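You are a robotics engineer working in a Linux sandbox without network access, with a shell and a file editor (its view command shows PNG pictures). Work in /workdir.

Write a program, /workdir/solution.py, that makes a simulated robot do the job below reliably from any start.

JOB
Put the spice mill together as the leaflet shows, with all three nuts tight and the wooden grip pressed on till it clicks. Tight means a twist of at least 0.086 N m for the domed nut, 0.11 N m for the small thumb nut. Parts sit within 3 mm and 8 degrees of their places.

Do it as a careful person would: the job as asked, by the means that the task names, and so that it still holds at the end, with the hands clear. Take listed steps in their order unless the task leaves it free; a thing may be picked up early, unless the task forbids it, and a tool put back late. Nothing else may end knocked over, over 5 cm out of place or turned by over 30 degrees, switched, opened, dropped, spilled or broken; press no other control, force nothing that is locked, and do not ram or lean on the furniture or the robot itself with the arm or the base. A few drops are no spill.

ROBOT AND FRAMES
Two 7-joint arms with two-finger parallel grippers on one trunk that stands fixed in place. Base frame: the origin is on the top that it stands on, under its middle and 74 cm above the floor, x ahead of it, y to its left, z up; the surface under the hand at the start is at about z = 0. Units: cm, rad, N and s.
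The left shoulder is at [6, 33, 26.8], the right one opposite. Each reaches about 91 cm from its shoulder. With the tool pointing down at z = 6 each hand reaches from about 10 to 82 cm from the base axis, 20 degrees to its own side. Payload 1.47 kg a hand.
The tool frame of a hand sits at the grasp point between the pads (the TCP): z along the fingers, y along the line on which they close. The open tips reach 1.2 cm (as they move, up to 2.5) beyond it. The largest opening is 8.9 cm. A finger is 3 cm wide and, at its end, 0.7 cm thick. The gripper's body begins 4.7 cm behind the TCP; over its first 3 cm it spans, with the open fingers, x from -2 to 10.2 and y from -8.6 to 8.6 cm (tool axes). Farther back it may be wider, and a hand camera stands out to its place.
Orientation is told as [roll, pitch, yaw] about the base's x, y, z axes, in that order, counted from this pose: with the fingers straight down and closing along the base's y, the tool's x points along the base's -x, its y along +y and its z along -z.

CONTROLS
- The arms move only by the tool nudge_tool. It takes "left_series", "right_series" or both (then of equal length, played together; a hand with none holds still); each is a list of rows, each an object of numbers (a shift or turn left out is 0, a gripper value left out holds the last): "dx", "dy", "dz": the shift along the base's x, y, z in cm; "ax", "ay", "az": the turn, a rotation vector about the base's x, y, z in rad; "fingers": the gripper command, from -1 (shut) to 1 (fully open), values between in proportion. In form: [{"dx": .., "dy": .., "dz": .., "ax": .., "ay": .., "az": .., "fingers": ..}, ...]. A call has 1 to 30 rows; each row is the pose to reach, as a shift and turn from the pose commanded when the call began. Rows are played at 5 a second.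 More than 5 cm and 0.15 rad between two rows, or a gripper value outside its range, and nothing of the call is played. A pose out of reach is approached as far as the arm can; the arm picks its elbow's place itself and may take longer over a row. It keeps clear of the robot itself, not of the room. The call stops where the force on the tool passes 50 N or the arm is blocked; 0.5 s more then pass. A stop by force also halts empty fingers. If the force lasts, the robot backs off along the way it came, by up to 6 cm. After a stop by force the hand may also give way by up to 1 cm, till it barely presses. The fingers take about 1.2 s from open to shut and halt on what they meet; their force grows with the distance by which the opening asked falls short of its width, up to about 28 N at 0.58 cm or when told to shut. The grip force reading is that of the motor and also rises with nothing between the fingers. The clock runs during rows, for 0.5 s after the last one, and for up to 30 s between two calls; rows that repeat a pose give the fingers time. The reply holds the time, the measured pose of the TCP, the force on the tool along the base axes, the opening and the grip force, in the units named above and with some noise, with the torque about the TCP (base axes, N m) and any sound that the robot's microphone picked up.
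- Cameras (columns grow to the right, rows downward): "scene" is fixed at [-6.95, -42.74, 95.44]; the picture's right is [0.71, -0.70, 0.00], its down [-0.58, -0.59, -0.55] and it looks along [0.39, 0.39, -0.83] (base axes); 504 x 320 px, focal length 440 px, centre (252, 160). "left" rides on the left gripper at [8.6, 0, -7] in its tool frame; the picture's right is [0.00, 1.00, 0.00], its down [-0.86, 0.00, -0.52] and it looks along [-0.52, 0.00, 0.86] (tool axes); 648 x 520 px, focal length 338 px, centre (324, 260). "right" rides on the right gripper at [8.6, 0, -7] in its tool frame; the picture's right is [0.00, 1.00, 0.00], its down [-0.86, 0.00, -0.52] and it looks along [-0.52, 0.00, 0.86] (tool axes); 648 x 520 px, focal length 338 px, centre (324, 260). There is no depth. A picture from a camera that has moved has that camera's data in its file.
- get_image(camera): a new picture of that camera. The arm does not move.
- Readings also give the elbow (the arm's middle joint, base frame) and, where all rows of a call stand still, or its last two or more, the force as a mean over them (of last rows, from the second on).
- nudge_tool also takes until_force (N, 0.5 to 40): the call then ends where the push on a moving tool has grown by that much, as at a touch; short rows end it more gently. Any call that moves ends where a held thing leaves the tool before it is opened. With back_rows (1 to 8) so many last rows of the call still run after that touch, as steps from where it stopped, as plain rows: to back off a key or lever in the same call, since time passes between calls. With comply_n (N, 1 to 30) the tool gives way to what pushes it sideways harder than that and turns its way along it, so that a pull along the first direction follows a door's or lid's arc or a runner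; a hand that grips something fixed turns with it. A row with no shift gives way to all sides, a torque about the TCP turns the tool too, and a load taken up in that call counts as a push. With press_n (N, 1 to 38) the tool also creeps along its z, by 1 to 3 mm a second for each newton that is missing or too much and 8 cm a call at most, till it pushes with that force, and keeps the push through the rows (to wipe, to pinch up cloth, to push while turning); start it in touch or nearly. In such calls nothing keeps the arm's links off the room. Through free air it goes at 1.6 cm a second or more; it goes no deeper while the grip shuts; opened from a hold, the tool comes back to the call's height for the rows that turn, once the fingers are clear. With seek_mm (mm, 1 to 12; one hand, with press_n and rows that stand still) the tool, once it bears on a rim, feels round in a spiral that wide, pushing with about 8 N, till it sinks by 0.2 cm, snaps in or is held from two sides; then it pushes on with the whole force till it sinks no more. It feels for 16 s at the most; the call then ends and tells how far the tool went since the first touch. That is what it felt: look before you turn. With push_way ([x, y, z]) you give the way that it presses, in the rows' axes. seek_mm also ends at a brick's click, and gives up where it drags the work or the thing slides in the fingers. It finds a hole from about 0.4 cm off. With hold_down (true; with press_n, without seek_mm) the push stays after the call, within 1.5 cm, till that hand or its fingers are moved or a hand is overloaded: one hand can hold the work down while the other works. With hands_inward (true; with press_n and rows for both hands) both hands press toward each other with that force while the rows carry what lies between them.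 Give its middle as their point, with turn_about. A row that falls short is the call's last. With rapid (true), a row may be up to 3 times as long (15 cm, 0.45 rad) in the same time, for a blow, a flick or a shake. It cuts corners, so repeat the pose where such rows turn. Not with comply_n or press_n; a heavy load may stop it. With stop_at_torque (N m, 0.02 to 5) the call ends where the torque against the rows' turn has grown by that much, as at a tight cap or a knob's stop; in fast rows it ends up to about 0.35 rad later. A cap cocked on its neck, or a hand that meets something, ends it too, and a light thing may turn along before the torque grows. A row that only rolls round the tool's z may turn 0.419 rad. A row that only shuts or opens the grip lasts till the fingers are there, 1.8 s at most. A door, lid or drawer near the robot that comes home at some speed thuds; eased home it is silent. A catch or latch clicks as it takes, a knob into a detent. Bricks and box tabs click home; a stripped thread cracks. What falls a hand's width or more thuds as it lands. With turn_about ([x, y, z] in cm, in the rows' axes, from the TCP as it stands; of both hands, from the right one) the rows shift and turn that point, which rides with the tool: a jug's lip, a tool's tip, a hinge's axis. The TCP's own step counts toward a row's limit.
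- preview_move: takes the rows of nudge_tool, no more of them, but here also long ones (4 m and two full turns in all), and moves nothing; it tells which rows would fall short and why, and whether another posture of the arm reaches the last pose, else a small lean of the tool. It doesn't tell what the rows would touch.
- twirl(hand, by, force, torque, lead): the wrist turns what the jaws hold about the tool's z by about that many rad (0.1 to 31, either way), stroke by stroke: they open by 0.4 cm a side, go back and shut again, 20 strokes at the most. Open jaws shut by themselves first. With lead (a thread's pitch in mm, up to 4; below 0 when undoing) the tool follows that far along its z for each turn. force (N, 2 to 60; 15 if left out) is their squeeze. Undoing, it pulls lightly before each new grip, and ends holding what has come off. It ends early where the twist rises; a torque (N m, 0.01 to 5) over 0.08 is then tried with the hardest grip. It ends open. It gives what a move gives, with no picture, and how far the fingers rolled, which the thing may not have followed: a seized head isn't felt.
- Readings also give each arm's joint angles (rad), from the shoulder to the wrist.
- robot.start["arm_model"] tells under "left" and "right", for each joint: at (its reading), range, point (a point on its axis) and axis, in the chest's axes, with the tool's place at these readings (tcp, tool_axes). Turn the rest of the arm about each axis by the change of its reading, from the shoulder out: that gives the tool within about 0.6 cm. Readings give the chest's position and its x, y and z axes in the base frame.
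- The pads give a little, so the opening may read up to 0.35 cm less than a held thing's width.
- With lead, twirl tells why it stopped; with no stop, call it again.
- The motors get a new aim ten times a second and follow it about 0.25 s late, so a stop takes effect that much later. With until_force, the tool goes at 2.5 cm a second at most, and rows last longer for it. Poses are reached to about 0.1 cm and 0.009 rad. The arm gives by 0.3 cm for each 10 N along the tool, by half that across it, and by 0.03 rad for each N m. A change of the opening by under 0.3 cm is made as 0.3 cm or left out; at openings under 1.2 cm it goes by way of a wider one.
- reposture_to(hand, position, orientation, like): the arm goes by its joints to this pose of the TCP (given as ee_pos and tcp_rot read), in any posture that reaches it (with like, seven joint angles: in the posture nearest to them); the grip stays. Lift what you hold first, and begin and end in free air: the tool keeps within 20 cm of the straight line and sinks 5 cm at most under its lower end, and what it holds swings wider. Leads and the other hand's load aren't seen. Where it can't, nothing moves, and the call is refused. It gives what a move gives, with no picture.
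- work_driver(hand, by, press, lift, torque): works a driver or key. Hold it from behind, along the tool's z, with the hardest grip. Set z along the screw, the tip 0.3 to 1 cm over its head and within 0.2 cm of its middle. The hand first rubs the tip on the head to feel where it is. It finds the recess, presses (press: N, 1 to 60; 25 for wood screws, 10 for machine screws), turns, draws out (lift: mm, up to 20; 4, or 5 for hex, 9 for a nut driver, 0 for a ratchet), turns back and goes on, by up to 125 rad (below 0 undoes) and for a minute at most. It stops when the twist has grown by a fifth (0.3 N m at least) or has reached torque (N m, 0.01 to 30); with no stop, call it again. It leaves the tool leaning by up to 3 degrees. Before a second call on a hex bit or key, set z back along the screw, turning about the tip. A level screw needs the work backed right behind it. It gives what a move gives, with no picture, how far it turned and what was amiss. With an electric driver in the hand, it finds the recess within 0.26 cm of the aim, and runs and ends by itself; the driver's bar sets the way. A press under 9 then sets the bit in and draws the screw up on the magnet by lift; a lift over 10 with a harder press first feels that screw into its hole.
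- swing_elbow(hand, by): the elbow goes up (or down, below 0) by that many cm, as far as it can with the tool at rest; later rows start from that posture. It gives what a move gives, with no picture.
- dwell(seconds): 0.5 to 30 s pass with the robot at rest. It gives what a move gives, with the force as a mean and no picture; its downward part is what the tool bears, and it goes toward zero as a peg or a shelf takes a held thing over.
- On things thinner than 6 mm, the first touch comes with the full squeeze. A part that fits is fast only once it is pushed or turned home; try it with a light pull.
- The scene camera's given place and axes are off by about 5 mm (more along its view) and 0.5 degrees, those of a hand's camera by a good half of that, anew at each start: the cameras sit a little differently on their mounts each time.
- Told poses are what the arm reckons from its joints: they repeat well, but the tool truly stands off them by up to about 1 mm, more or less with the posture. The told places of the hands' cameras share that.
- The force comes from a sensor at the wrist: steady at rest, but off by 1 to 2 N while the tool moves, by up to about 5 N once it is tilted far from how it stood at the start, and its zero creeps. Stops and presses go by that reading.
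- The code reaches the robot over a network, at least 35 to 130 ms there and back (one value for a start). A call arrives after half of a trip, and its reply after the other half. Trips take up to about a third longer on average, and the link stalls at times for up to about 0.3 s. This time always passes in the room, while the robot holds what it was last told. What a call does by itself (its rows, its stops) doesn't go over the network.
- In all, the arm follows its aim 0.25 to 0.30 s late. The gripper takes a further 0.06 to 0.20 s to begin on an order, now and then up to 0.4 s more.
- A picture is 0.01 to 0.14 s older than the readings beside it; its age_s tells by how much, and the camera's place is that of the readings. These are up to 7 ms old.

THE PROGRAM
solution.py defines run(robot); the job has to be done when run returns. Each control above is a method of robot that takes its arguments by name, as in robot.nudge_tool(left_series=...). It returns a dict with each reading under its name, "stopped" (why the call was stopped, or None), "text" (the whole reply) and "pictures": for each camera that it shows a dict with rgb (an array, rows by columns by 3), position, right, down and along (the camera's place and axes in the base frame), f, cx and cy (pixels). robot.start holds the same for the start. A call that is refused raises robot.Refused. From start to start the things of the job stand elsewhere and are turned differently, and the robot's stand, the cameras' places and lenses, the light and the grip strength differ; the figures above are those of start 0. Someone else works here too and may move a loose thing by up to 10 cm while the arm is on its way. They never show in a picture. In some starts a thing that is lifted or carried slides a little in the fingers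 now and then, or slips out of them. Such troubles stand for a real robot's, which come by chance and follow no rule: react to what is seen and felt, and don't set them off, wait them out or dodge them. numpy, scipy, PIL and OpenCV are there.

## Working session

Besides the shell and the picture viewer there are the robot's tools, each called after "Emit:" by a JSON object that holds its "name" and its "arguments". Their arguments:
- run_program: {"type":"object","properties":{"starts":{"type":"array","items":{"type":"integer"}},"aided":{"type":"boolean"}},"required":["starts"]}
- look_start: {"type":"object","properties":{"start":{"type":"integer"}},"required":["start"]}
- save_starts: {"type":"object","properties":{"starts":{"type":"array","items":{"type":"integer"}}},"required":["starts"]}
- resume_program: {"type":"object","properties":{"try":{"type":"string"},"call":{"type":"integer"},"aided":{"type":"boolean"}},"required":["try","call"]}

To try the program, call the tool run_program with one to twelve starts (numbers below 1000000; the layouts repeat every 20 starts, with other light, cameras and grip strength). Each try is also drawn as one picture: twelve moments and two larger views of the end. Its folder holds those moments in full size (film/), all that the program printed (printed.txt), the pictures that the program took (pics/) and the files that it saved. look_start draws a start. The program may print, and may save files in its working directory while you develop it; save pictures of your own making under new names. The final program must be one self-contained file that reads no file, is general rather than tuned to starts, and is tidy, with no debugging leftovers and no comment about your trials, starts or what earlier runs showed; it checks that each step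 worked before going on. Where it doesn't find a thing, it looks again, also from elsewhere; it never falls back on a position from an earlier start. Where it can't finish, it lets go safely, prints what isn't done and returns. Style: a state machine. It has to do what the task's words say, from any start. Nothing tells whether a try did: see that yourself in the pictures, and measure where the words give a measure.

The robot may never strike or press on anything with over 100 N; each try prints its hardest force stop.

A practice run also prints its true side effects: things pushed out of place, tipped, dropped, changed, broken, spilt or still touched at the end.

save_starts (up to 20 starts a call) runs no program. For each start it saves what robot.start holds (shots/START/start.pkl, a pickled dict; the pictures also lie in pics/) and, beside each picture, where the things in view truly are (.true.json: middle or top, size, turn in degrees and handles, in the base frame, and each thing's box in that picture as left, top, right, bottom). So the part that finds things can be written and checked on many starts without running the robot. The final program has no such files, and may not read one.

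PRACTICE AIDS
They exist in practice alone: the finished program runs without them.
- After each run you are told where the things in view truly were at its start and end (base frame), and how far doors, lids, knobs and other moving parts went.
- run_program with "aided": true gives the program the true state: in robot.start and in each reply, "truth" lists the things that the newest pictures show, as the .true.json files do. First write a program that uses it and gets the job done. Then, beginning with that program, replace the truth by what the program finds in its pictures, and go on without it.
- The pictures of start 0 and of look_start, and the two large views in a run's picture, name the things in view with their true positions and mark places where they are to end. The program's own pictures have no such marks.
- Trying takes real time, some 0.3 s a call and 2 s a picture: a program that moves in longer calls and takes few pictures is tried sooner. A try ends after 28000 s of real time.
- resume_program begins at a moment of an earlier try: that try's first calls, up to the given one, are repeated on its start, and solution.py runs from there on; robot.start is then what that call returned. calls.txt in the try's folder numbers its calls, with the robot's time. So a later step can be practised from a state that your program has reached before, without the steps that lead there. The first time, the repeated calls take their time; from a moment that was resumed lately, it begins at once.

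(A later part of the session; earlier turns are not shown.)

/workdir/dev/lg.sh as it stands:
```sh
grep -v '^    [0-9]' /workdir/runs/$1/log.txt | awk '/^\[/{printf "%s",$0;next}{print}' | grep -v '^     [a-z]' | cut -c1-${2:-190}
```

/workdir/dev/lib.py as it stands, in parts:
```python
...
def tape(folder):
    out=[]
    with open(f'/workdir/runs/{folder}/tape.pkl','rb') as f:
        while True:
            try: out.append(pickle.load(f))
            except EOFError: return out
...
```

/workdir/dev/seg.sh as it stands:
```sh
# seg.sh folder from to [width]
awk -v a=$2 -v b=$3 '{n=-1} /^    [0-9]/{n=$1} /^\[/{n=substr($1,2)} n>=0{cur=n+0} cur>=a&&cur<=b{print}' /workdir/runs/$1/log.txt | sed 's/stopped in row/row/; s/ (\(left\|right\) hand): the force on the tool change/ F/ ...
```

```bash
cd /workdir && bash dev/seg.sh 031_start47 570 599 175
```

```text
570 l 4  p 35.34,-4.21,11.75 r 0.00,0.01,2.31 w 2.16 F -0.7,-1.2,-3.0 Tz 0.150
571 l 4  p 35.33,-4.21,11.75 r 0.00,0.01,2.25 w 2.21 F -0.8,-0.9,-2.7 Tz 0.060
572 l 4  p 35.44,-4.19,11.99 r 0.01,0.00,2.58 w 2.16 F -1.1,-2.6,1.3 Tz 0.010
573 l 6 sat=0.1 p 35.40,-4.20,11.98 r 0.01,0.00,2.46 w 2.13 F -0.9,-0.4,1.2 Tz -0.070 STOP row 2 (left hand): the torque grew by the amount 
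574 l 4  p 35.40,-4.22,11.98 r 0.01,0.00,2.40 w 2.16 F -1.3,0.6,2.9 Tz 0.190
575 l 4  p 35.43,-4.26,12.00 r 0.01,0.00,2.34 w 2.16 F -1.2,-0.4,3.1 Tz 0.100
576 l 4  p 35.41,-4.18,11.90 r -0.00,-0.00,2.58 w 2.16 F -0.3,-0.7,0.5 Tz 0.060
577 l 6 sat=0.1 p 35.31,-4.15,11.88 r 0.00,-0.00,2.45 w 2.13 F -0.5,-0.3,0.6 Tz -0.020 STOP row 2 (left hand): the torque grew by the amount 
578 l 4  p 35.31,-4.16,11.88 r 0.00,-0.00,2.39 w 2.16 F -0.6,-0.6,0.5 Tz 0.200
579 l 4  p 35.30,-4.17,11.88 r 0.00,-0.00,2.33 w 2.16 F -0.5,-0.4,0.6 Tz 0.230
580 l 4  p 35.30,-4.18,11.87 r 0.00,-0.00,2.27 w 2.21 F -0.3,-0.5,0.4 Tz 0.190
581 l 4  p 35.29,-4.19,11.87 r 0.00,-0.00,2.21 w 2.21 F -0.6,-0.4,0.6 Tz 0.100
582 l 4  p 35.34,-4.14,11.86 r 0.00,-0.00,2.58 w 2.21 F -1.7,-2.3,0.5 Tz -0.090
583 l 6 sat=0.1 p 35.28,-4.12,11.78 r 0.00,-0.00,2.44 w 2.13 F -0.8,-0.7,0.5 Tz -0.050 STOP row 2 (left hand): the torque grew by the amount 
584 l 4  p 35.29,-4.13,11.78 r 0.00,-0.01,2.38 w 2.16 F -3.0,-0.8,0.6 Tz 0.180
585 l 4  p 35.30,-4.14,11.78 r 0.00,-0.00,2.31 w 2.16 F 0.3,-1.8,0.5 Tz 0.070
586 l 2  p 35.28,-4.12,11.82 r 0.00,-0.01,2.31 w 3.04 F -0.3,-0.3,0.5 Tz 0.000
587 l 5  p 35.33,-4.15,16.84 r 0.00,-0.00,2.31 w 3.04 F -0.3,-0.2,0.6 Tz -0.010
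  => CHECK cpu 0.5 right thumb nut at [34.97 -4.06  9.52] tilt 0 yaw 118 | err [-0.33  0.04 -1.58] tilt 1 yaw 105
[587 1195s] CHECK right thumb nut
588 r 2  p 20.02,-55.00,31.94 r -0.00,0.00,2.15 w 0.00 F 0.1,0.1,-0.2 Tz -0.020
589 r reposture_to  p 28.30,-15.58,28.04 r -0.00,-0.43,1.05 w 0.00 F -0.1,0.4,0.9 Tz -0.020
592 r reposture_to  p 19.99,-55.03,31.96 r -0.00,0.00,2.15 w 0.00 F -0.1,-0.2,-0.1 Tz -0.010
  => SCREW cpu 1.3 right thumb nut at [35.06 -3.94  9.52] tilt 0 yaw 118 | err [-0.14  0.16  0.02] tilt 0 yaw 34
[592 1205s] SCREW right thumb nut
593 l 5  p 35.28,-4.17,22.05 r 0.00,-0.00,2.31 w 3.04 F -0.2,-0.1,0.5 Tz 0.000
594 l reposture_to  p 35.09,-3.90,22.03 r -0.00,0.00,2.59 w 3.04 F -0.2,-0.3,0.6 Tz -0.010
595 l 5  p 34.99,-3.99,16.94 r 0.00,-0.00,2.59 w 3.04 F -0.3,-0.3,0.5 Tz 0.000
596 l 2  p 34.99,-3.99,16.95 r 0.00,-0.00,2.59 w 3.64 F -0.4,-0.3,0.5 Tz 0.000
597 l 20 uf=4 p 34.98,-4.00,15.41 r 0.00,-0.00,2.59 w 3.64 F -0.6,-0.2,1.7 Tz 0.020 STOP row 8 Fd 
  => TROUBLE the fingers did not get round the right thumb nut cpu 0.0 right thumb nut at [35.06 -3.94  9.52] tilt 0 yaw 118 | err [-0.14  0.16  0.02] tilt 0 yaw 34
[597 1214s] RECOVER right thumb nut
598 l 2  p 35.08,-3.99,15.43 r 0.00,-0.00,2.59 w 4.45 F -0.4,-0.1,0.5 Tz 0.000
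599 l 11 uf=8 p 35.03,-3.91,20.45 r 0.00,-0.00,2.59 w 4.45 F -0.1,-0.2,0.5 Tz -0.010
  => CHECK cpu 0.0 right thumb nut at [35.06 -3.94  9.52] tilt 0 yaw 118 | err [-0.14  0.16  0.02] tilt 0 yaw 34
[599 1218s] CHECK right thumb nut
```

```bash
cd /workdir && export OMP_NUM_THREADS=1 OPENBLAS_NUM_THREADS=1 && python - <<'E'
import pickle
recs=[]
with open('runs/031_start45/tape.pkl','rb') as f:
    while True:
        try: recs.append(pickle.load(f))
        except EOFError: break
print(len(recs))
for r in recs:
    if 331<=r[0]<=337 and r[1]!='get_image':
        print(r[0],r[1]); 
        t=r[3].get('text','') if isinstance(r[3],dict) else r[3]
        print('   ',t[:420].replace('\n',' | '))
        if isinstance(r[3],dict): print('   q',r[3].get('right_joint angles'))
E
```

```text
374
331 nudge_tool
    clock: 631.9 | left_ee_pos: [20.03, 55.0, 32.05] | left_tcp_rot: [-0.002, 0.0, -2.147] | left_ft_force: [0.2, 0.1, 0.1] | left_ft_torque: [0.01, 0.04, -0.03] | left_grip_width: 8.88 | left_gripper_force: 0.0 | left_joint angles: [-0.974, -0.756, -0.019, 2.405, -0.016, 1.492, 0.009] | left_elbow: [-3.2, 19.6, 51.7] | right_ee_pos: [9.48, -23.65, 2.92] | right_tcp_rot: [0.003, -0.587, -1.334] | right_ft_force: [-0.2, 1.2, -0.1] | right_ft_tor
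   q [0.963, -0.386, 0.698, 3.061, 0.12, 0.963, -0.358]
332 nudge_tool
    clock: 633.5 | left_ee_pos: [20.02, 55.0, 32.05] | left_tcp_rot: [-0.002, 0.0, -2.147] | left_ft_force: [0.2, 0.1, 0.2] | left_mean force: [0.1, 0.06, 0.2] | left_ft_torque: [0.01, 0.04, -0.03] | left_grip_width: 8.88 | left_gripper_force: 0.0 | left_joint angles: [-0.974, -0.756, -0.019, 2.405, -0.016, 1.492, 0.009] | left_elbow: [-3.2, 19.6, 51.7] | right_ee_pos: [9.48, -23.64, 2.92] | right_tcp_rot: [0.003, -0.587, -1.334] | right_ft_for
   q [0.963, -0.386, 0.698, 3.061, 0.12, 0.963, -0.358]
333 nudge_tool
    clock: 635.1 | left_ee_pos: [20.03, 55.0, 32.05] | left_tcp_rot: [-0.002, 0.0, -2.147] | left_ft_force: [0.1, 0.1, 0.1] | left_ft_torque: [0.0, 0.03, -0.03] | left_grip_width: 8.88 | left_gripper_force: 0.1 | left_joint angles: [-0.974, -0.756, -0.019, 2.405, -0.016, 1.492, 0.009] | left_elbow: [-3.2, 19.6, 51.7] | right_ee_pos: [9.45, -23.56, 4.06] | right_tcp_rot: [0.003, -0.587, -1.334] | right_ft_force: [-0.1, 1.4, -0.7] | right_ft_torq
   q [0.995, -0.456, 0.674, 3.056, 0.145, 1.035, -0.386]
334 nudge_tool
    clock: 639.8 | left_ee_pos: [20.02, 55.0, 32.05] | left_tcp_rot: [-0.002, 0.0, -2.147] | left_ft_force: [0.0, 0.0, 0.1] | left_ft_torque: [0.01, 0.01, -0.03] | left_grip_width: 8.88 | left_gripper_force: 0.0 | left_joint angles: [-0.974, -0.756, -0.019, 2.405, -0.016, 1.492, 0.009] | left_elbow: [-3.2, 19.6, 51.7] | right_ee_pos: [9.44, -23.57, 4.06] | right_tcp_rot: [0.003, -0.587, -1.334] | right_ft_force: [-0.4, 1.1, -0.6] | right_ft_tor
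   q [0.995, -0.454, 0.674, 3.056, 0.145, 1.033, -0.386]
335 nudge_tool
    clock: 640.6 | left_ee_pos: [20.03, 55.0, 32.05] | left_tcp_rot: [-0.002, 0.0, -2.147] | left_ft_force: [0.1, 0.1, 0.2] | left_ft_torque: [0.01, 0.02, -0.03] | left_grip_width: 8.88 | left_gripper_force: 0.0 | left_joint angles: [-0.974, -0.756, -0.019, 2.405, -0.016, 1.492, 0.009] | left_elbow: [-3.2, 19.6, 51.7] | right_ee_pos: [9.44, -23.57, 4.06] | right_tcp_rot: [0.003, -0.587, -1.334] | right_ft_force: [-0.3, 1.1, -0.4] | right_ft_tor
   q [0.995, -0.454, 0.674, 3.056, 0.145, 1.033, -0.386]
336 nudge_tool
    clock: 647.8 | left_ee_pos: [20.02, 55.0, 32.05] | left_tcp_rot: [-0.002, -0.002, -2.147] | left_ft_force: [0.0, 0.2, 0.2] | left_ft_torque: [-0.01, 0.01, -0.03] | left_grip_width: 8.88 | left_gripper_force: 0.1 | left_joint angles: [-0.974, -0.756, -0.019, 2.405, -0.016, 1.492, 0.009] | left_elbow: [-3.2, 19.6, 51.7] | right_ee_pos: [9.44, -23.57, 4.06] | right_tcp_rot: [0.003, -0.587, -1.334] | right_ft_force: [-0.7, 1.0, -0.7] | right_ft
   q [0.995, -0.454, 0.674, 3.056, 0.145, 1.033, -0.386]
337 nudge_tool
    clock: 648.6 | left_ee_pos: [20.03, 55.0, 32.05] | left_tcp_rot: [-0.002, 0.0, -2.147] | left_ft_force: [0.2, 0.2, 0.3] | left_ft_torque: [-0.02, 0.03, -0.03] | left_grip_width: 8.88 | left_gripper_force: 0.1 | left_joint angles: [-0.974, -0.756, -0.019, 2.405, -0.016, 1.492, 0.009] | left_elbow: [-3.2, 19.6, 51.7] | right_ee_pos: [9.44, -23.57, 4.05] | right_tcp_rot: [0.003, -0.587, -1.334] | right_ft_force: [-0.4, 1.2, -0.4] | right_ft_to
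   q [0.995, -0.454, 0.674, 3.056, 0.145, 1.033, -0.386]
```

```bash
cd /workdir && cat src/40_body.py | sed -n 1,155p
```

```text
# ---------------------------------------------------------------- the robot's own body

DOWN = np.diag([-1.0, 1.0, -1.0])
CAMERA_AT = np.array([8.6, 0, -7.0])
SIGHT = 0.42  # a hand's camera sees freely past the fingers at this angle to them
WIDEST = 8.9


def tool_axes(yaw, lean=0.0):
    """Fingers down; a positive lean lifts the camera's side of the hand."""
    return about_z(yaw) @ about_y(lean) @ DOWN


def from_angles(angles):
    return about_z(angles[2]) @ about_y(angles[1]) @ turn([angles[0], 0, 0]) @ DOWN


def to_angles(R):
    M = R @ DOWN
    return [np.arctan2(M[2, 1], M[2, 2]), np.arcsin(np.clip(-M[2, 0], -1, 1)), heading(M)]


def camera_pose(target, span, bearing, slant, upright):
    """The tool's pose for looking at a point from this bearing, with the camera over or under the fingers."""
    R = tool_axes(bearing, SIGHT + slant) if upright else tool_axes(bearing + np.pi, SIGHT - slant)
    return target - R @ (CAMERA_AT + span * np.array([-np.sin(SIGHT), 0, np.cos(SIGHT)])), R


def tip_reach(width):
    """How far the fingertips stand beyond the TCP at this opening."""
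    return np.sqrt(30.25 - (width / 2 - 0.9) ** 2) - 2.99


def finger_blocks(width):
    tip, blocks = tip_reach(width), []
    for s in both(1):
        inner = s * width / 2
        blocks += [Block(both(1.5), (inner, inner + s * 0.7), (tip - 4.2, tip)),
                   Block(both(0.8), (inner + s * 0.3, inner + s * 1.35), (tip - 4.2, tip - 0.85)),
                   Block(both(0.9), (inner + s * 0.2, inner + s * 1.9), (tip - 5.2, tip - 3.3))]
    return blocks


def palm_blocks(width):
    tip = tip_reach(width)
    blocks = [Block((-2.1, 2.4), both(5.3), (-9, -4.7)), Block(both(4.4), both(4.6), (-20, -9)),
              Block((-6, -3), both(1.8), (-12, -8)), Block((2, 9.5), both(2.2), (-13.5, -8)),
              Block((7, 10.5), both(2.4), (-10.5, -6.3))]
    for s in both(1):
        blocks += [Block(both(0.8), (0, s * 4.3), (-2.2, 0), at=(0, s * (width / 2 + 1.7), tip - 4.2), R=turn([-s * 0.6, 0, 0])),
                   Block(both(0.8), (0, s * min(width / 2 + 5.3, 8.7)), (-9, tip - 6.6))]
    return blocks


@lru_cache(None)
def finger_dots(width):
    return np.vstack([block.lines(0.45)[:, :3] for block in finger_blocks(width)])


@lru_cache(None)
def palm_dots(width):
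    return np.vstack([block.lines(1.2)[:, :3] for block in palm_blocks(width)] + [palm_blocks(width)[0].skin(1.2)])


def link_block(a, b, radius):
    return Block(both(radius), both(radius), (-radius / 2, np.linalg.norm(b - a) + radius / 2), at=a, R=swing(UP, unit(b - a)))


class Blocks:
    """Many blocks at once, placed by R and t."""

    def __init__(self, blocks, R=np.eye(3), t=np.zeros(3), margin=0.0):
        self.R = R @ np.array([b.R for b in blocks])
        self.at = np.array([b.at for b in blocks]) @ R.T + t
        self.lo, self.hi = np.array([b.lo for b in blocks]) - margin, np.array([b.hi for b in blocks]) + margin

    def own(self, P):
        return (P[None] - self.at[:, None]) @ self.R

    def distance(self, P):
        Q = self.own(P)
        return np.linalg.norm(np.maximum(np.maximum(self.lo[:, None] - Q, Q - self.hi[:, None]), 0), axis=2).min(0)

    def hides(self, P, eye):
        Q = self.own(P)
        enter, leave = crossing(Q, self.own(eye[None]) - Q, self.lo[:, None], self.hi[:, None])
        return (np.maximum(enter, 0) < np.minimum(leave, 1)).any(0)


CAMERA_STAND = Block((-8, 9), both(6), (0, 90))


class Chain:
    """An arm's joints."""

    def __init__(self, start, side):
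        model, chest = start["arm_model"][side], np.array(start["chest position"])
        self.rest, self.limits = np.array(model["at"]), np.array(model["range"])
        self.points, self.axes = np.array(model["point"]) + chest, unit(model["axis"])
        self.tcp, self.tool = np.array(model["tcp"]) + chest, np.array(model["tool_axes"]).T
        self.sense = np.sign(self.axes[0, 2])
        self.cross = np.cross(np.eye(3), self.axes[:, None])
        self.cross2 = self.cross @ self.cross

    def forward(self, q):
        """The tool's place and axes, and each joint's place and axis."""
        angle = (q - self.rest)[:, None, None]
        steps = np.eye(3) + np.sin(angle) * self.cross + (1 - np.cos(angle)) * self.cross2
        R, t, points, axes = np.eye(3), np.zeros(3), np.empty((7, 3)), np.empty((7, 3))
        for i in range(7):
            points[i], axes[i] = R @ self.points[i] + t, R @ self.axes[i]
            R = R @ steps[i]
            t = points[i] - R @ self.points[i]
        return R @ self.tcp + t, R @ self.tool, points, axes

    def inverse(self, p, R, q, margin=0.08):
        lo, hi = self.limits[:, 0] + margin, self.limits[:, 1] - margin
        for _ in range(40):
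            tcp, tool, points, axes = self.forward(q)
            error = np.r_[(p - tcp) / 30, turn_vector(R @ tool.T)]
            if np.abs(error).max() < 2e-3:
                return q
            J = np.r_[np.cross(axes, tcp - points).T / 30, axes.T]
            for _ in range(2):
                step = J.T @ np.linalg.solve(J @ J.T + 1e-4 * np.eye(6), error)
                blocked = ((q <= lo) & (step < 0)) | ((q >= hi) & (step > 0))
                if not blocked.any():
                    break
                J[:, blocked] = 0
            q = np.clip(q + step * min(1, 0.5 / (np.abs(step).max() + 1e-9)), lo, hi)
        return None

    def postures(self, p, R):
        """Joint angles for a pose, with the elbow high and with it to either side."""
        wrist = p - 22 * R[:, 2] - self.points[0]
        for sway in (0, -0.6, 0.6):
            q = np.array([self.sense * np.arctan2(wrist[1], wrist[0]) - 0.8 * sway, -0.4, sway, 2.3, 0, 1.0, 0])
            _, tool, _, axes = self.forward(q)
            q[6] = np.clip(turn_vector(swing(R[:, 2], tool[:, 2]) @ R @ tool.T) @ axes[6], -2.9, 2.9)
            q = self.inverse(p, R, q)
            if q is not None and q[1] > -1.4 and abs(q[2]) < 1.4 and abs(q[4]) < 1.7 and q[5] > 0.3:
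                yield q

    @staticmethod
    def strain(q):
        limits = 2 * max(0, abs(q[6]) - 2.55) + max(0, 0.5 - q[5]) + 2 * max(0, q[3] - 2.7) + max(0, 1.6 - q[3])
        return 0.3 * abs(q[2]) + 0.15 * abs(q[4]) + limits

    def link_blocks(self, q):
        """The column, the upper arm, the forearm and the wrist."""
        tcp, tool, points, _ = self.forward(q)
        return [link_block(points[0] * [1, 1, 0], points[0], 5.5), link_block(points[1], points[3], 6.5),
                link_block(points[3], points[4], 6), link_block(points[4], tcp - 19 * tool[:, 2], 5)]
```

```bash
cd /workdir && bash dev/lg.sh 031_start49 100 | awk '{print $1,$2,$3,$4,$5,$6,$7,$8,$9}' | awk '{t=$2; sub("s]","",t); if (NR>1 && t-p>45) print prev, "  took", t-p; p=t; prev=$0}'; echo; bash dev/lg.sh 031_start53 150 | tail -12
```

```text
[0 0s] SURVEY => SQUARE_BOX cpu 23.5     took 46
[117 242s] GRASP cone => SET_DOWN cpu 0.1 cone   took 47
[143 321s] SEARCH cone => FIND cpu 32.6 cone   took 75
[201 441s] SEARCH cone => FIND cpu 33.0 cone   took 81
[260 568s] SEARCH cone => FIND cpu 37.4 cone   took 85
[319 701s] SEARCH cone => FIND cpu 31.3 cone   took 85
[380 830s] SEARCH cone => FIND cpu 36.4 cone   took 84
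[617 1314s] SCREW left thumb nut => CHECK cpu   took 120
[736 1566s] SCREW right thumb nut => CHECK cpu   took 203
[1107 2266s] SCREW domed nut => CHECK cpu 0.4   took 131

[758 1554s] FIND grip  => CHOOSE cpu 2.0 grip at [ 35.08 -30.71   2.13] tilt 90 yaw 53 | err [ 0.08 -0.01  0.03] tilt 90 yaw 233
[767 1568s] CHOOSE grip  => GRASP cpu 0.3 right seat True cost 0.7 x 0.0 lean 0.98 aside 0 depth 0.4 open 4.3 drop 0.00
[767 1568s] GRASP grip  => CARRY cpu 0.1 grip at [ 35.06 -30.74   5.61] tilt 90 yaw 159 | err [ 0.06 -0.04  3.51] tilt 90 yaw 233
[774 1585s] CARRY grip  => LINE_UP cpu 2.4 grip at [36.39 -6.99 23.99] tilt 0 yaw -50 | err [-0.01 -0.19  0.09] tilt 1 yaw 209
[781 1599s] LINE_UP grip  => INSERT cpu 1.5 grip at [36.32 -6.63 20.84] tilt 1 yaw -50 | err [-0.18 -0.03 -0.06] tilt 1 yaw 209
[789 1608s] INSERT grip  => RELEASE cpu 0.0 grip at [36.31 -6.53 18.34] tilt 2 yaw -49 | err [-0.19  0.07 -2.56] tilt 1 yaw 209
[792 1616s] RELEASE grip  => CHECK cpu 0.0 grip at [36.31 -6.53 18.34] tilt 2 yaw -49 | err [-0.19  0.07 -2.56] tilt 1 yaw 209
[796 1622s] CHECK grip  => PRESS_ON cpu 0.7 grip at [36.35 -6.55 18.22] tilt 1 yaw -49 | err [-0.05  0.05 -0.18] tilt 1 yaw 209
[800 1628s] PRESS_ON grip  => TROUBLE the right hand was stopped: stopped in row 4 (right hand): the held thing left the tool; the commanded pose is n
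[809 1654s] RECOVER grip  => CHECK cpu 0.0 grip at [36.35 -6.55 18.22] tilt 1 yaw -49 | err [-0.05  0.05 -0.18] tilt 1 yaw 209
[811 1658s] CHECK grip  => NEXT_PART cpu 1.1 grip at [36.51 -6.58 18.25] tilt 2 yaw -49 | err [ 0.01 -0.08 -0.05] tilt 1 yaw 203
[818 1671s] NEXT_PART grip  => FINISH cpu 0.0
```

```bash
cd /workdir && cat src/debug.py | sed -n 1,140p; ls runs/031_start52 | head -30
```

```text
# ================================================================ development harness
import os, pickle, time, traceback

cv2.setNumThreads(1)
RESUME = None
STOP_AFTER = None
TRUE = {'spice mill box': 'box', 'spice drawer': 'drawer', 'mill spindle': 'spindle', 'cone burr': 'cone', 'ring burr': 'ring',
        'red hopper': 'hopper', 'hopper cover': 'cover', 'spacer collar': 'collar', 'iron crank': 'crank', 'crank washer': 'washer',
        'small thumb nut': 'thumb nut', 'domed nut': 'domed nut', 'wooden crank grip': 'grip'}
SHAPE_NAME = {id(shape): name for name, shape in SHAPES.items()}


def pack(t):
    return SHAPE_NAME.get(id(t.shape)) or t.shape.solids[0].hi, t.R, t.t


def unpack(p):
    shape = SHAPES[p[0]] if isinstance(p[0], str) else Shape([Block(both(p[0][0]), both(p[0][1]), (0, p[0][2]))], gap=5)
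    return Thing(shape, p[1], p[2])


def snapshot(job):
    b = job.bench
    return dict(things={n: pack(t) for n, t in b.things.items()}, boards=[pack(t) for t in b.boards], fitted=list(b.fitted),
                woods=b.woods, mistaken=[pack(t) for t in b.mistaken], mounts=[h.mount for h in job.rig.hands],
                reply={k: v for k, v in job.rig.reply.items() if k != 'pictures'})


def restore(job, s):
    b = job.bench
    b.things.clear()
    b.things.update({n: unpack(p) for n, p in s['things'].items()})
    b.boards, b.fitted, b.woods, b.mistaken = [unpack(p) for p in s['boards']], list(s['fitted']), s['woods'], [unpack(p) for p in s['mistaken']]
    job.rig.reply = s['reply']
    for h, m in zip(job.rig.hands, s['mounts']):
        h.mount = m
        h.read()


class Recorder:
    def __init__(self, robot, n=0, start=None):
        self.robot, self.n, self.Refused, self.truth, self.clock = robot, n, robot.Refused, [], 0
        self.start = {**(start or {}), **robot.start}
        self.tape, self.log = open('tape.pkl', 'wb'), open('log.txt', 'w')
        self.keep('start', {}, self.start)

    def say(self, text):
        self.log.write(text + '\n')
        self.log.flush()

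    def keep(self, control, arguments, reply):
        r = {k: v for k, v in reply.items() if k != 'pictures'}
        r['pictures'] = {s: {k: v for k, v in p.items() if k != 'rgb'} for s, p in reply.get('pictures', {}).items()}
        pickle.dump((self.n, control, arguments, r), self.tape)
        self.tape.flush()
        if control == 'get_image' and reply.get('truth'):
            self.truth = reply['truth']
        self.clock = reply.get('clock', self.clock)

    def __getattr__(self, control):
        def call(**a):
            self.n += 1
            try:
                r = getattr(self.robot, control)(**a)
            except self.robot.Refused as e:
                self.keep(control, a, {'refused': str(e)})
                self.say(f'    {self.n} {control} REFUSED {e}')
                raise
            self.keep(control, a, r)
            if control == 'get_image':
                self.say(f"    {self.n} pic {a['camera']}")
            else:
                s = a.get('hand') or ('left' if 'left_series' in a else 'right')
                rows = a.get(s + '_series', [])
                o = ' '.join(f'{k}={v:.2g}' for k, v in a.items() if isinstance(v, (int, float)))
                f = lambda k, n=2: ','.join(f'{x:.{n}f}' for x in r[f'{s}_{k}'])
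                self.say(f"    {self.n} {s[0]} {len(rows) or control} {o} p {f('ee_pos')} r {f('tcp_rot')} w {r[s + '_grip_width']:.2f} F {f('ft_force', 1)} Tz {r[s + '_ft_torque'][2]:.3f}"
                         + (f" STOP {r['stopped'][:60]}" if r['stopped'] else '') + (f" HEARD {r['heard']}" if r.get('heard') else ''))
            return r
        return call


def compare(job, truth, name):
    thing = job.things.get(name)
    found = [t for t in truth if TRUE.get(t['name']) == KIND.get(name, name)]
    if thing is None:
        return f'{name}: unknown'
    text = f"{name} at {np.round(thing.middle, 2)} tilt {np.degrees(tilt(thing.R)):.0f} yaw {np.degrees(heading(thing.R)):.0f}"
    if found:
        t = min(found, key=lambda t: distance(t['centre'], thing.middle))
        text += f" | err {np.round(thing.middle - t['centre'], 2)} tilt {t['tilt']} yaw {t['yaw'] + 90:.0f}"
    return text


def instrument(job, rec):
    def wrapped(f, name):
        def g():
            if name == 'NEXT_PART':
                pickle.dump(snapshot(job), open(f'snap_{rec.n}.pkl', 'wb'))
                if STOP_AFTER in job.bench.fitted:
                    return State.FINISH
            t0, result = time.process_time(), 'TROUBLE'
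            rec.say(f"[{rec.n} {rec.clock:.0f}s] {name} {job.step.name if job.step else ''}")
            try:
                result = f()
                return result
            except Trouble as e:
                result = f'TROUBLE {e}'
                raise
            finally:
                text = f"  => {getattr(result, 'name', result)} cpu {time.process_time() - t0:.1f}"
                if name == 'CHOOSE' and job.plan:
                    p = job.plan
                    text += f" {p.hand.side} seat {p.to_seat} cost {p.cost:.1f} x {p.pinch.band.x} lean {p.pinch.lean:.2f} aside {p.pinch.aside} depth {p.pinch.depth} open {p.opening:.1f} drop {p.goal.drop:.2f}"
                elif name == 'SURVEY':
                    text += ''.join('\n     ' + compare(job, rec.truth, n) for n in ('box', *KIND))
                elif name != 'NEXT_PART':
                    text += ' ' + compare(job, rec.truth, job.step.name if job.step else 'box')
                rec.say(text)
        return g
    for state in State:
        if state is not State.FINISH:
            setattr(job, state.name.lower(), wrapped(getattr(job, state.name.lower()), state.name))


def run(robot):
    if RESUME:
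        folder, n = RESUME
        rec = Recorder(robot, n, pickle.load(open('/workdir/shots/0/start.pkl', 'rb')))
    else:
        rec = Recorder(robot)
    job = Job(rec)
    instrument(job, rec)
    try:
        if RESUME:
            restore(job, pickle.load(open(f'/workdir/runs/{folder}/snap_{n}.pkl', 'rb')))
        job.run(State.NEXT_PART if RESUME else State.SURVEY)
    except Exception:
        rec.say(traceback.format_exc())
        print(traceback.format_exc()[-600:])
calls.txt
film
film.png
log.txt
pics
printed.txt
snap_59.pkl
solution.py
tape.pkl
```

```bash
cd /workdir && bash dev/lg.sh 031_start49 170 | grep -n cone | head -32; bash dev/seg.sh 031_start49 110 145 130
```

```text
23:[110 232s] FIND cone  => CHOOSE cpu 0.9 cone at [38.01 13.26  1.8 ] tilt 0 yaw -151 | err [ 0.01 -0.04 -0.  ] tilt 0 yaw 83
24:[117 242s] CHOOSE cone  => GRASP cpu 37.7 left seat False cost 1.5 x 0.0 lean 0.00 aside 0 depth 0.25 open 4.8 drop 0.00
25:[117 242s] GRASP cone  => SET_DOWN cpu 0.1 cone at [38.08 13.41  5.3 ] tilt 0 yaw -151 | err [0.08 0.11 3.5 ] tilt 0 yaw 83
26:[124 289s] SET_DOWN cone  => FIND cpu 0.1 cone at [19.  1.  1.] tilt 0 yaw -75 | err [-19.  -12.3  -0.8] tilt 0 yaw 83
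27:[130 305s] FIND cone  => SEARCH cpu 0.9 cone: unknown
28:[135 310s] SEARCH cone  => FIND cpu 2.6 cone: unknown
29:[143 321s] FIND cone  => SEARCH cpu 0.0 cone: unknown
30:[143 321s] SEARCH cone  => FIND cpu 32.6 cone at [18.99  1.    1.14] tilt 1 yaw -26
31:[189 396s] FIND cone  => SEARCH cpu 0.8 cone: unknown
32:[193 429s] SEARCH cone  => FIND cpu 2.2 cone: unknown
33:[201 441s] FIND cone  => SEARCH cpu 0.0 cone: unknown
34:[201 441s] SEARCH cone  => FIND cpu 33.0 cone at [18.98  0.96  1.13] tilt 2 yaw -29
35:[248 522s] FIND cone  => SEARCH cpu 0.9 cone: unknown
36:[252 556s] SEARCH cone  => FIND cpu 2.9 cone: unknown
37:[260 568s] FIND cone  => SEARCH cpu 0.0 cone: unknown
38:[260 568s] SEARCH cone  => FIND cpu 37.4 cone at [18.94  0.97  1.22] tilt 2 yaw -31
39:[307 653s] FIND cone  => SEARCH cpu 0.9 cone: unknown
40:[311 689s] SEARCH cone  => FIND cpu 2.4 cone: unknown
41:[319 701s] FIND cone  => SEARCH cpu 0.0 cone: unknown
42:[319 701s] SEARCH cone  => FIND cpu 31.3 cone at [18.99  0.97  1.06] tilt 3 yaw 19
43:[368 786s] FIND cone  => SEARCH cpu 0.8 cone: unknown
44:[372 819s] SEARCH cone  => FIND cpu 2.3 cone: unknown
45:[380 830s] FIND cone  => SEARCH cpu 0.0 cone: unknown
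46:[380 830s] SEARCH cone  => FIND cpu 36.4 cone at [18.98  0.98  1.27] tilt 1 yaw -0
47:[429 914s] FIND cone  => CHOOSE cpu 0.9 cone at [18.94  1.04  1.  ] tilt 0 yaw -169 | err [-0.06  0.04  0.  ] tilt 0 yaw 159
48:[433 949s] CHOOSE cone  => GRASP cpu 2.0 right seat True cost 1.7 x 0.0 lean -0.59 aside 1 depth 0.05 open 4.8 drop 0.62
49:[433 949s] GRASP cone  => FIND cpu 0.1 cone at [18.94  1.04  1.  ] tilt 0 yaw -169 | err [-5.76 -2.56  0.  ] tilt 0 yaw 157
50:[436 956s] FIND cone  => CHOOSE cpu 0.7 cone at [24.69  3.66  1.04] tilt 0 yaw -141 | err [-0.01  0.06  0.04] tilt 0 yaw 157
51:[443 964s] CHOOSE cone  => GRASP cpu 1.4 right seat True cost 2.1 x 0.0 lean -0.59 aside 1 depth 0.05 open 4.8 drop 0.62
52:[443 964s] GRASP cone  => CARRY cpu 0.1 cone at [24.65  3.58  4.55] tilt 0 yaw -141 | err [-0.05 -0.02  3.55] tilt 0 yaw 157
53:[452 985s] CARRY cone  => LINE_UP cpu 1.7 cone at [36.72 -5.07 22.9 ] tilt 0 yaw 168 | err [0.02 0.03 0.1 ] tilt 0 yaw 107
54:[458 994s] LINE_UP cone  => INSERT cpu 0.4 cone at [36.58 -4.99 19.81] tilt 0 yaw 169 | err [-0.02  0.01  0.11] tilt 0 yaw 107
110 r reposture_to  p 20.03,-54.99,32.01 r -0.00,-0.00,2.15 w 0.00 F 0.2,0.0,-0.4 Tz 0.000
  => NEXT_PART cpu 0.4 spindle at [36.62 -5.03 11.57] tilt 0 yaw 94 | err [ 0.12 -0.03  0.07] tilt 0 yaw 95
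[110 232s] NEXT_PART spindle
  => FIND cpu 0.0
[110 232s] FIND cone
111 l 5  p 36.60,-5.13,28.04 r 0.00,0.00,-1.68 w 3.92 F 0.0,-0.2,-0.2 Tz -0.010
112 l reposture_to  p 38.22,14.21,28.01 r 0.01,-0.08,-1.75 w 3.92 F -0.1,-0.3,-0.1 Tz -0.020
113 l 8  p 38.27,14.07,13.67 r -0.00,-0.08,-1.74 w 3.92 F -0.3,-0.1,-0.1 Tz 0.010
114 l 2  p 38.26,14.07,13.66 r -0.00,-0.08,-1.74 w 0.40 F 0.0,0.0,-0.1 Tz 0.000
116 l reposture_to  p 40.56,11.18,13.24 r 0.00,-0.28,2.44 w 0.40 F 0.1,-0.7,-0.4 Tz -0.020
  => CHOOSE cpu 0.9 cone at [38.01 13.26  1.8 ] tilt 0 yaw -151 | err [ 0.01 -0.04 -0.  ] tilt 0 yaw 83
[117 242s] CHOOSE cone
  => GRASP cpu 37.7 left seat False cost 1.5 x 0.0 lean 0.00 aside 0 depth 0.25 open 4.8 drop 0.00
[117 242s] GRASP cone
118 l reposture_to  p 38.04,13.29,8.77 r -0.00,-0.00,0.25 w 0.40 F -0.2,0.0,0.0 Tz 0.000
119 l 2  p 38.05,13.29,8.78 r -0.00,-0.00,0.25 w 4.80 F -0.1,-0.2,0.0 Tz 0.000
121 l 3  p 38.06,13.28,8.77 r 0.01,0.00,0.25 w 4.80 F 0.0,-0.2,-0.1 Tz 0.000
122 l 22 uf=4 p 38.05,13.37,3.38 r 0.01,0.00,0.25 w 4.80 F -0.1,0.0,-0.2 Tz 0.000
123 l 2  p 38.07,13.35,3.41 r 0.00,0.00,0.25 w 3.04 F -0.2,-0.5,0.4 Tz 0.000
124 l 11 uf=12 p 38.07,13.40,6.91 r 0.01,0.00,0.25 w 3.04 F -0.1,-0.1,-1.0 Tz 0.000
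  => SET_DOWN cpu 0.1 cone at [38.08 13.41  5.3 ] tilt 0 yaw -151 | err [0.08 0.11 3.5 ] tilt 0 yaw 83
[124 289s] SET_DOWN cone
125 l 6  p 38.06,13.41,16.04 r 0.01,0.00,0.25 w 3.04 F -0.1,-0.2,-0.7 Tz 0.000
126 l reposture_to  p 19.01,0.96,15.99 r 0.00,-0.01,1.57 w 3.04 F -0.1,-0.2,-0.9 Tz 0.000
127 l 6  p 18.98,1.00,7.58 r -0.01,0.00,1.57 w 3.04 F 0.0,0.0,-0.8 Tz 0.010
128 l 30 uf=2.5 p 19.00,0.97,2.61 r -0.00,0.00,1.57 w 3.04 F 0.1,-0.1,0.2 Tz 0.010 STOP row 27 Fd
129 l 2  p 19.00,0.97,2.60 r -0.00,0.00,1.57 w 4.16 F -0.2,0.0,0.0 Tz 0.000
130 l 5  p 19.01,1.04,7.62 r -0.01,0.00,1.57 w 4.16 F -0.1,-0.2,-0.1 Tz 0.000
  => FIND cpu 0.1 cone at [19.  1.  1.] tilt 0 yaw -75 | err [-19.  -12.3  -0.8] tilt 0 yaw 83
[130 305s] FIND cone
131 l reposture_to  p 20.64,-1.81,12.48 r 0.00,-0.28,2.09 w 4.16 F 0.0,-0.6,-0.1 Tz -0.010
132 l 2  p 20.65,-1.81,12.49 r 0.00,-0.28,2.09 w 0.56 F 0.0,-0.6,-0.3 Tz -0.010
134 l reposture_to  p 21.51,3.06,12.50 r -0.00,-0.28,-2.44 w 0.56 F -0.3,-0.8,-0.2 Tz -0.020
  => SEARCH cpu 0.9 cone: unknown
[135 310s] SEARCH cone
136 l reposture_to  p 20.78,2.42,26.03 r -0.00,0.12,-2.45 w 0.56 F 0.1,0.0,0.1 Tz 0.010
138 l reposture_to  p 22.02,-4.21,25.44 r 0.00,-0.03,2.09 w 0.56 F 0.3,-0.4,0.2 Tz 0.000
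140 l reposture_to  p 18.57,-1.27,26.00 r 0.00,0.12,1.39 w 0.56 F -0.1,-0.1,-0.2 Tz 0.010
142 l reposture_to  p 21.25,0.24,26.03 r 0.00,0.12,2.79 w 0.56 F 0.0,0.2,0.1 Tz 0.000
  => FIND cpu 2.6 cone: unknown
[143 321s] FIND cone
  => SEARCH cpu 0.0 cone: unknown
[143 321s] SEARCH cone
144 l reposture_to  p 44.62,28.50,28.82 r 0.00,0.12,2.79 w 0.56 F 0.0,0.2,0.0 Tz 0.000
```

```bash
cd /workdir && cat src/60_bench.py
```

```text
# ---------------------------------------------------------------- what stands where

TABLE = np.array([(-4, -66), (68, 66)])


class Ground:
    """The height of whatever stands within some radius of each place."""
    CORNER, SIZE = np.array([-15, -85]), np.array([100, 170])

    def __init__(self, things):
        self.points, self.maps = np.vstack([np.zeros((1, 3)), *(thing.skin for thing in things)]), {}

    def cells(self, P, cell):
        return tuple((np.clip(P[:, :2] - self.CORNER, 0, self.SIZE) / cell + 0.5).astype(int).T)

    def height(self, P, radius):
        cell = max(0.1, radius / 5)
        if radius not in self.maps:
            grid = np.zeros((self.SIZE / cell).astype(int) + 2, np.float32)
            np.maximum.at(grid, self.cells(self.points, cell), self.points[:, 2].astype(np.float32))
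            span = 2 * round(radius / cell) + 1
            self.maps[radius] = cv2.dilate(grid, cv2.getStructuringElement(cv2.MORPH_ELLIPSE, (span, span)))
        return self.maps[radius][self.cells(P, cell)]

    def gap(self, P, radius):
        return (P[:, 2] - self.height(P, radius)).min()

    def stand(self, thing, flip=0.0):
        """The thing stood on its foot, or with a flip on its head, at the place where it is."""
        R = about_z(heading(thing.R @ about_y(flip))) @ about_y(flip)
        level = resting(thing.shape, R, 0).moved([*thing.middle[:2], 0])
        return level.moved(np.median(self.height(level.dots(100), 0.2)) * UP)


@lru_cache(2)
def ground_of(*things):
    return Ground(things)


class Bench:
    def __init__(self):
        self.things, self.boards, self.fitted, self.woods, self.mistaken = {}, [], [], {}, []
        self.leniency = 1.0

    @property
    def box(self):
        return self.things["box"]

    @property
    def middle(self):
        return np.mean([board.t for board in self.boards], 0)

    def ground(self, without=None):
        return ground_of(*self.boards, *(thing for name, thing in self.things.items() if name != without))

    def move_box(self, box):
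        for name in self.fitted:
            self.things[name] = self.things[name].within(self.box.R, self.box.t).placed(box.R, box.t)
        self.things["box"] = box

    def find_fixtures(self, views):
        """Finds the box, the boards, the leaflet and the napkin, and with them how the cameras are mounted."""
        self.woods = {side: wood_colour([view for view in views if view.side == side]) for side in ("left", "right")}
        relief = Relief(views, *TABLE, 0.4)
        (box,), = relief.peaks(poses_of("box"), 1, 1)
        boards = [board for board, in relief.peaks(poses_of("board"), 40, 1, [box]) if shade(board, views, self.woods)[2] < -0.2]
        boards = boards[:1] + [board for board in boards if distance(board.t, boards[0].t) > 22][:1]
        if len(boards) < 2:
            return False
        box, *self.boards = adjust([box, *boards], [LEVEL] * 3, views, (8, 6, 4, 3, 2, 1.5), UNKNOWN_MOUNT)
        leaflets = [refine(leaflet, views, tie=LEVEL) for leaflet, in relief.peaks(poses_of("leaflet"), 8, 1, [box, *self.boards])]
        self.things["box"] = self.front_forward(box, views)
        self.things["leaflet"] = max(leaflets, key=lambda leaflet: support(leaflet, views)[0] - 2 * shade(leaflet, views, self.woods)[2])
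        self.find_fittings(views)
        self.find_napkin(views)
        return support(box, views)[0] > 0.4

    def front_forward(self, box, views):
        """The box with the side that bears the yellow label as its front."""
        def label(box):
            P = box.at([(-6.05, y, z) for y in np.linspace(-2, 2, 9) for z in (5.7, 6.0, 6.3)])
            facing = [view for view in views if unit(view.eye - P[0]) @ box.R[:, 0] < -0.17]
            seen = [tint(view.colours(P, box.shape), self.woods[view.side]) for view in facing]
            seen = [np.percentile(tints[:, 0] + tints[:, 2], 70) for tints in seen if len(tints) > 15]
            return np.median(seen) if seen else -0.6

        return max(box, box.moved(R=about_z(np.pi)), key=label)

    def find_fittings(self, views):
        def choices(board, fittings):
            for R in (board.R, board.R @ about_z(np.pi)):
                things = {name: Thing(SHAPES[name], R, board.t + R @ place) for name, place in fittings.items()}
                yield sum(support(thing, views)[1] for thing in things.values()), things

        ways = [[max(choices(*pair), key=lambda choice: choice[0]) for pair in zip(boards, FITTINGS)]
                for boards in (self.boards, self.boards[::-1])]
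        for _, things in max(ways, key=lambda way: way[0][0] + way[1][0]):
            self.things.update(things)

    def find_napkin(self, views):
        x, y = np.meshgrid(*(np.arange(*ends) for ends in TABLE.T), indexing="ij")
        P, votes = np.c_[x.ravel(), y.ravel(), np.ones(x.size)], np.zeros(x.size)
        for view in views:
            tints = tint(view.colours(P), self.woods[view.side])
            votes[view.sees(P)] += np.where(tints[:, 2] > 0.4, 1, -0.5)
        _, labels, stats, _ = cv2.connectedComponentsWithStats((votes > 0).reshape(x.shape).astype(np.uint8))
        for k in np.flatnonzero(stats[1:, cv2.CC_STAT_AREA] > 30) + 1:
            middle, size, angle = cv2.minAreaRect(P[labels.ravel() == k, :2].astype(np.float32))
            block = Block(both(size[0] / 2 + 1), both(size[1] / 2 + 1), (0, 7.5))
            self.things[f"napkin {k}"] = Thing(Shape([block], gap=5), about_z(np.radians(angle)), [*middle, 0])

    def off_colour(self, kind, thing, views):
        lo, hi = np.array(LOOKS[kind][1:]).T
        colour = shade(thing, views, self.woods)
        return (((colour - np.clip(colour, lo, hi)) / (0.4, 0.15, 0.15)) ** 2).sum() / self.leniency

    def merit(self, kind, thing, views, ground):
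        """About 1 for a part that is really there: by its edges, its colour and how it rests."""
        P = thing.dots(300)
        gaps = P[:, 2] - ground.height(P, 0.2)
        unsteady = max(gaps.min() - 0.3, 0) + (0 if kind in KEPT_ON else 2 * np.mean(gaps < -0.35))
        return support(thing, views)[1] / LOOKS[kind][0] - min(self.off_colour(kind, thing, views), 2) - unsteady

    def candidates(self, kind, relief, count, each):
        """Where a part of this kind may be, with its merit, the best first."""
        ground, found, keeper = self.ground(), [], self.things.get(KEPT_ON.get(kind))
        if keeper:
            thing = refine(Thing(SHAPES[kind], keeper.R, keeper.t), relief.views, (3, 2, 1.5), STANDING)
            merit = self.merit(kind, thing, relief.views, ground)
            if merit > 0.45:
                return [(merit, thing)]
        taken = [thing for name, thing in self.things.items() if name not in ("rails", "peg")]
        taken += [thing for thing in self.mistaken if thing.shape is SHAPES[kind]]
        places = relief.peaks(poses_of(kind), count, each, taken)
        if self.fitted and relief.covers(self.box.t):
            top = Relief(relief.views, self.box.t[:2] - 10, self.box.t[:2] + 10, 0.2)
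            places += top.peaks(poses_of(kind, (BOX_TOP, BOX_TOP + 0.7)), 3, each)
        for poses in places:
            views = best_views(poses[0], relief.views)
            if views and self.off_colour(kind, poses[0], views) < 2:
                things = [refine(pose, views, (4, 3, 2)) for pose in poses] + [refine(ground.stand(poses[0]), views, tie=LEVEL)]
                found += [(self.merit(kind, thing, views, ground), thing) for thing in things]
        return sorted(found, key=lambda pair: -pair[0])

    def find_parts(self, relief):
        """Enters the parts that are not yet known and that the pictures show."""
        for kind, names in NAMES.items():
            missing = [name for name in names if name not in self.things]
            found = self.candidates(kind, relief, int(4 + 60 / LOOKS[kind][0]), 4) if missing else []
            for name in missing:
                if found and found[0][0] > 0.25:
                    self.things[name] = found[0][1]
                    found = [pair for pair in found if distance(pair[1].middle, self.things[name].middle) > 1.8]

    def find_parts_anew(self, relief):
        loose = {name: self.things.pop(name) for name in KIND if name in self.things and name not in self.fitted}
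        self.find_parts(relief)
        self.things.update({name: thing for name, thing in loose.items() if name not in self.things})

    def measure_all(self, views):
        """Measures the box, the boards and the cameras' mounts once more, now along with the parts that are well seen."""
        parts = [self.things[name] for name in KIND if name in self.things and support(self.things[name], views)[0] > 0.5]
        fixtures = [self.box, *self.boards]
        fitted = adjust(fixtures + parts, [LEVEL] * 3 + [FREE] * len(parts), views, (4, 3, 2, 2, 1.5, 1.5) * 3, UNKNOWN_MOUNT)
        self.things["box"], *self.boards = fitted[:3]
        self.find_fittings(views)

    def locate(self, name, views):
        """Measures a part in close pictures of the place where it is thought to be, or forgets it."""
        kind, guess = KIND[name], self.things.pop(name)
        ground, reach = self.ground(), guess.shape.radius + 4

        def merit(thing):
            return self.merit(kind, thing, views, ground)

        def levelled(thing):
            stood = ground.stand(thing, np.pi * (thing.R[2, 2] < 0))
            return best_of([refine(stood, views, (span, 3, 2, 1.5), LEVEL) for span in (3, 5, 8)], views)

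        found = self.candidates(kind, Relief(views, guess.middle[:2] - reach, guess.middle[:2] + reach, 0.15), 3, 5)
        thing = max([refine(guess, views), levelled(guess), *(thing for _, thing in found)], key=merit)
        for angle in (0.3, 0.12):
            turns = [*leanings((0, 1), (angle, 4)), turn(np.pi * thing.R[:, 0])]
            thing = max((refine(thing.moved(R=R), views) for R in turns), key=merit)
        if kind in SAME_WAY_UP and thing.R[2, 2] < 0:
            thing = thing.moved(R=turn(np.pi * thing.R[:, 0]))
        level = levelled(thing)
        if merit(level) > merit(thing) - 0.08 * abs(merit(thing)) - 0.1 * (angle_between(level.R, thing.R) < 0.07):
            thing = level
        if merit(thing) < 0.3 or support(thing, views)[0] < 0.38:
            self.mistaken.append(guess)
            return False
        if kind == "drawer":
            thing = max(thing, thing.moved(1.8 * thing.R[:, 0], turn(np.pi * thing.R[:, 2])), key=lambda way: self.knob(way, views))
        if kind in ROUND:
            thing = Thing(thing.shape, about_z(np.arctan2(thing.R[1, 2], thing.R[0, 2])) @ about_y(tilt(thing.R)), thing.t)
        self.things[name] = keyed(kind, thing, views) if kind in KEYS else thing
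        return True

    def knob(self, drawer, views):
        """How well the pictures show a knob where the drawer has it in this pose."""
        self.things["drawer"] = drawer
        return support(Thing(KNOB, drawer.R, drawer.t), views)[1]

    def confirm(self, name, view, earlier):
        """Whether a part is still where it was measured; the new picture then goes into the measure."""
        thing = self.things[name]
        tie = STANDING if tilt(thing.R) > 0.01 else SHIFT_ONLY
        seen = best_of([refine(thing, [view], (span, 4, 3, 2, 1.5), tie) for span in (4, 8, 12)], [view])
        if distance(seen.t, thing.t) > 0.5 or support(seen, [view])[0] < 0.4:
            return False
        self.things[name] = refine(seen, [view, *earlier], (4, 3, 2, 1.5), tie)
        return True

    def measure_mill(self, views, things=(), ties=()):
        """Measures the box with the spindle and the crank, which have some play on it, along with other things."""
        self.move_box(refine(self.box, views, (5, 3, 2), LEVEL))
        parts, plays = {}, []
        if "spindle" in self.fitted:
            parts["spindle"] = self.leaning_spindle(views)
            plays.append(HELD_SPINDLE if "hopper" in self.fitted else LOOSE_SPINDLE)
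        if "crank" in self.fitted:
            parts["crank"] = self.swung(self.things["crank"], views)
            plays.append(SWINGING)
        tie = jointed(self.box, list(parts.values()), plays)
        box, *rest = adjust([self.box, *parts.values(), *things], [tie, *ties], views, (3, 2, 2, 1.5, 1.5, 1.5), KNOWN_MOUNT)
        self.move_box(box)
        self.things.update(zip(parts, rest))
        return rest[len(parts):]

    def in_play(self, part, views, play):
        return refine(part, views, (3, 2, 1.5), jointed(self.box, [part], [play])[6:, 6:])

    def leaning_spindle(self, views):
        """The spindle stands on the box's axis, unless the pictures clearly show it leaning in its bore."""
        upright = Thing(SHAPES["spindle"], about_z(heading(self.things["spindle"].R)), self.box.t + SPINDLE_FOOT * UP)
        if "hopper" in self.fitted:
            return upright
        straight, *leaning = (self.in_play(Thing(upright.shape, R @ upright.R, upright.t), views, LOOSE_SPINDLE)
                              for R in leanings((0, 1), (0.035, 6)))
        best = best_of(leaning, views)
        return best if support(best, views)[0] > support(straight, views)[0] + 0.15 else upright

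    def swung(self, crank, views):
        """The crank as it has swung round the spindle and drooped."""
        def best_among(swings):
            ways = [Thing(crank.shape, about_z(heading(crank.R) + swing) @ about_y(droop), self.box.t + CRANK_FOOT * UP)
                    for swing, droop in product(swings, (0, 0.04, 0.08, 0.12))]
            ways.sort(key=lambda way: -support(way, views)[1])
            return best_of([self.in_play(way, views, SWINGING) for way in ways[:8]], views)

        near = best_among(np.arange(-4, 5) * 0.04)
        far = near if support(near, views)[0] > 0.5 else best_among(circle(120))
        return far if support(far, views)[0] > 0.55 else near

    def follow_box(self, views):
        """Measures the box anew and tells how far it has moved."""
        old = self.things.pop("box")
        box = best_of([refine(old.moved(R=about_z(a)), views, (8, 5, 3, 2, 1.5), LEVEL) for a in (0, *both(0.12))], views)
        if support(box, views)[0] < 0.45:
            places = Relief(views, old.t[:2] - 25, old.t[:2] + 25, 0.4).peaks(poses_of("box"), 3, 2)
            box = best_of([box, *(refine(pose, views, (8, 5, 3, 2, 1.5), LEVEL) for poses in places for pose in poses)], views)
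            if box.R[:, 0] @ old.R[:, 0] < 0:
                box = box.moved(R=about_z(np.pi))
        self.things["box"] = old
        self.move_box(box)
        return distance(box.t, old.t) + 9 * angle_between(box.R, old.R)
```

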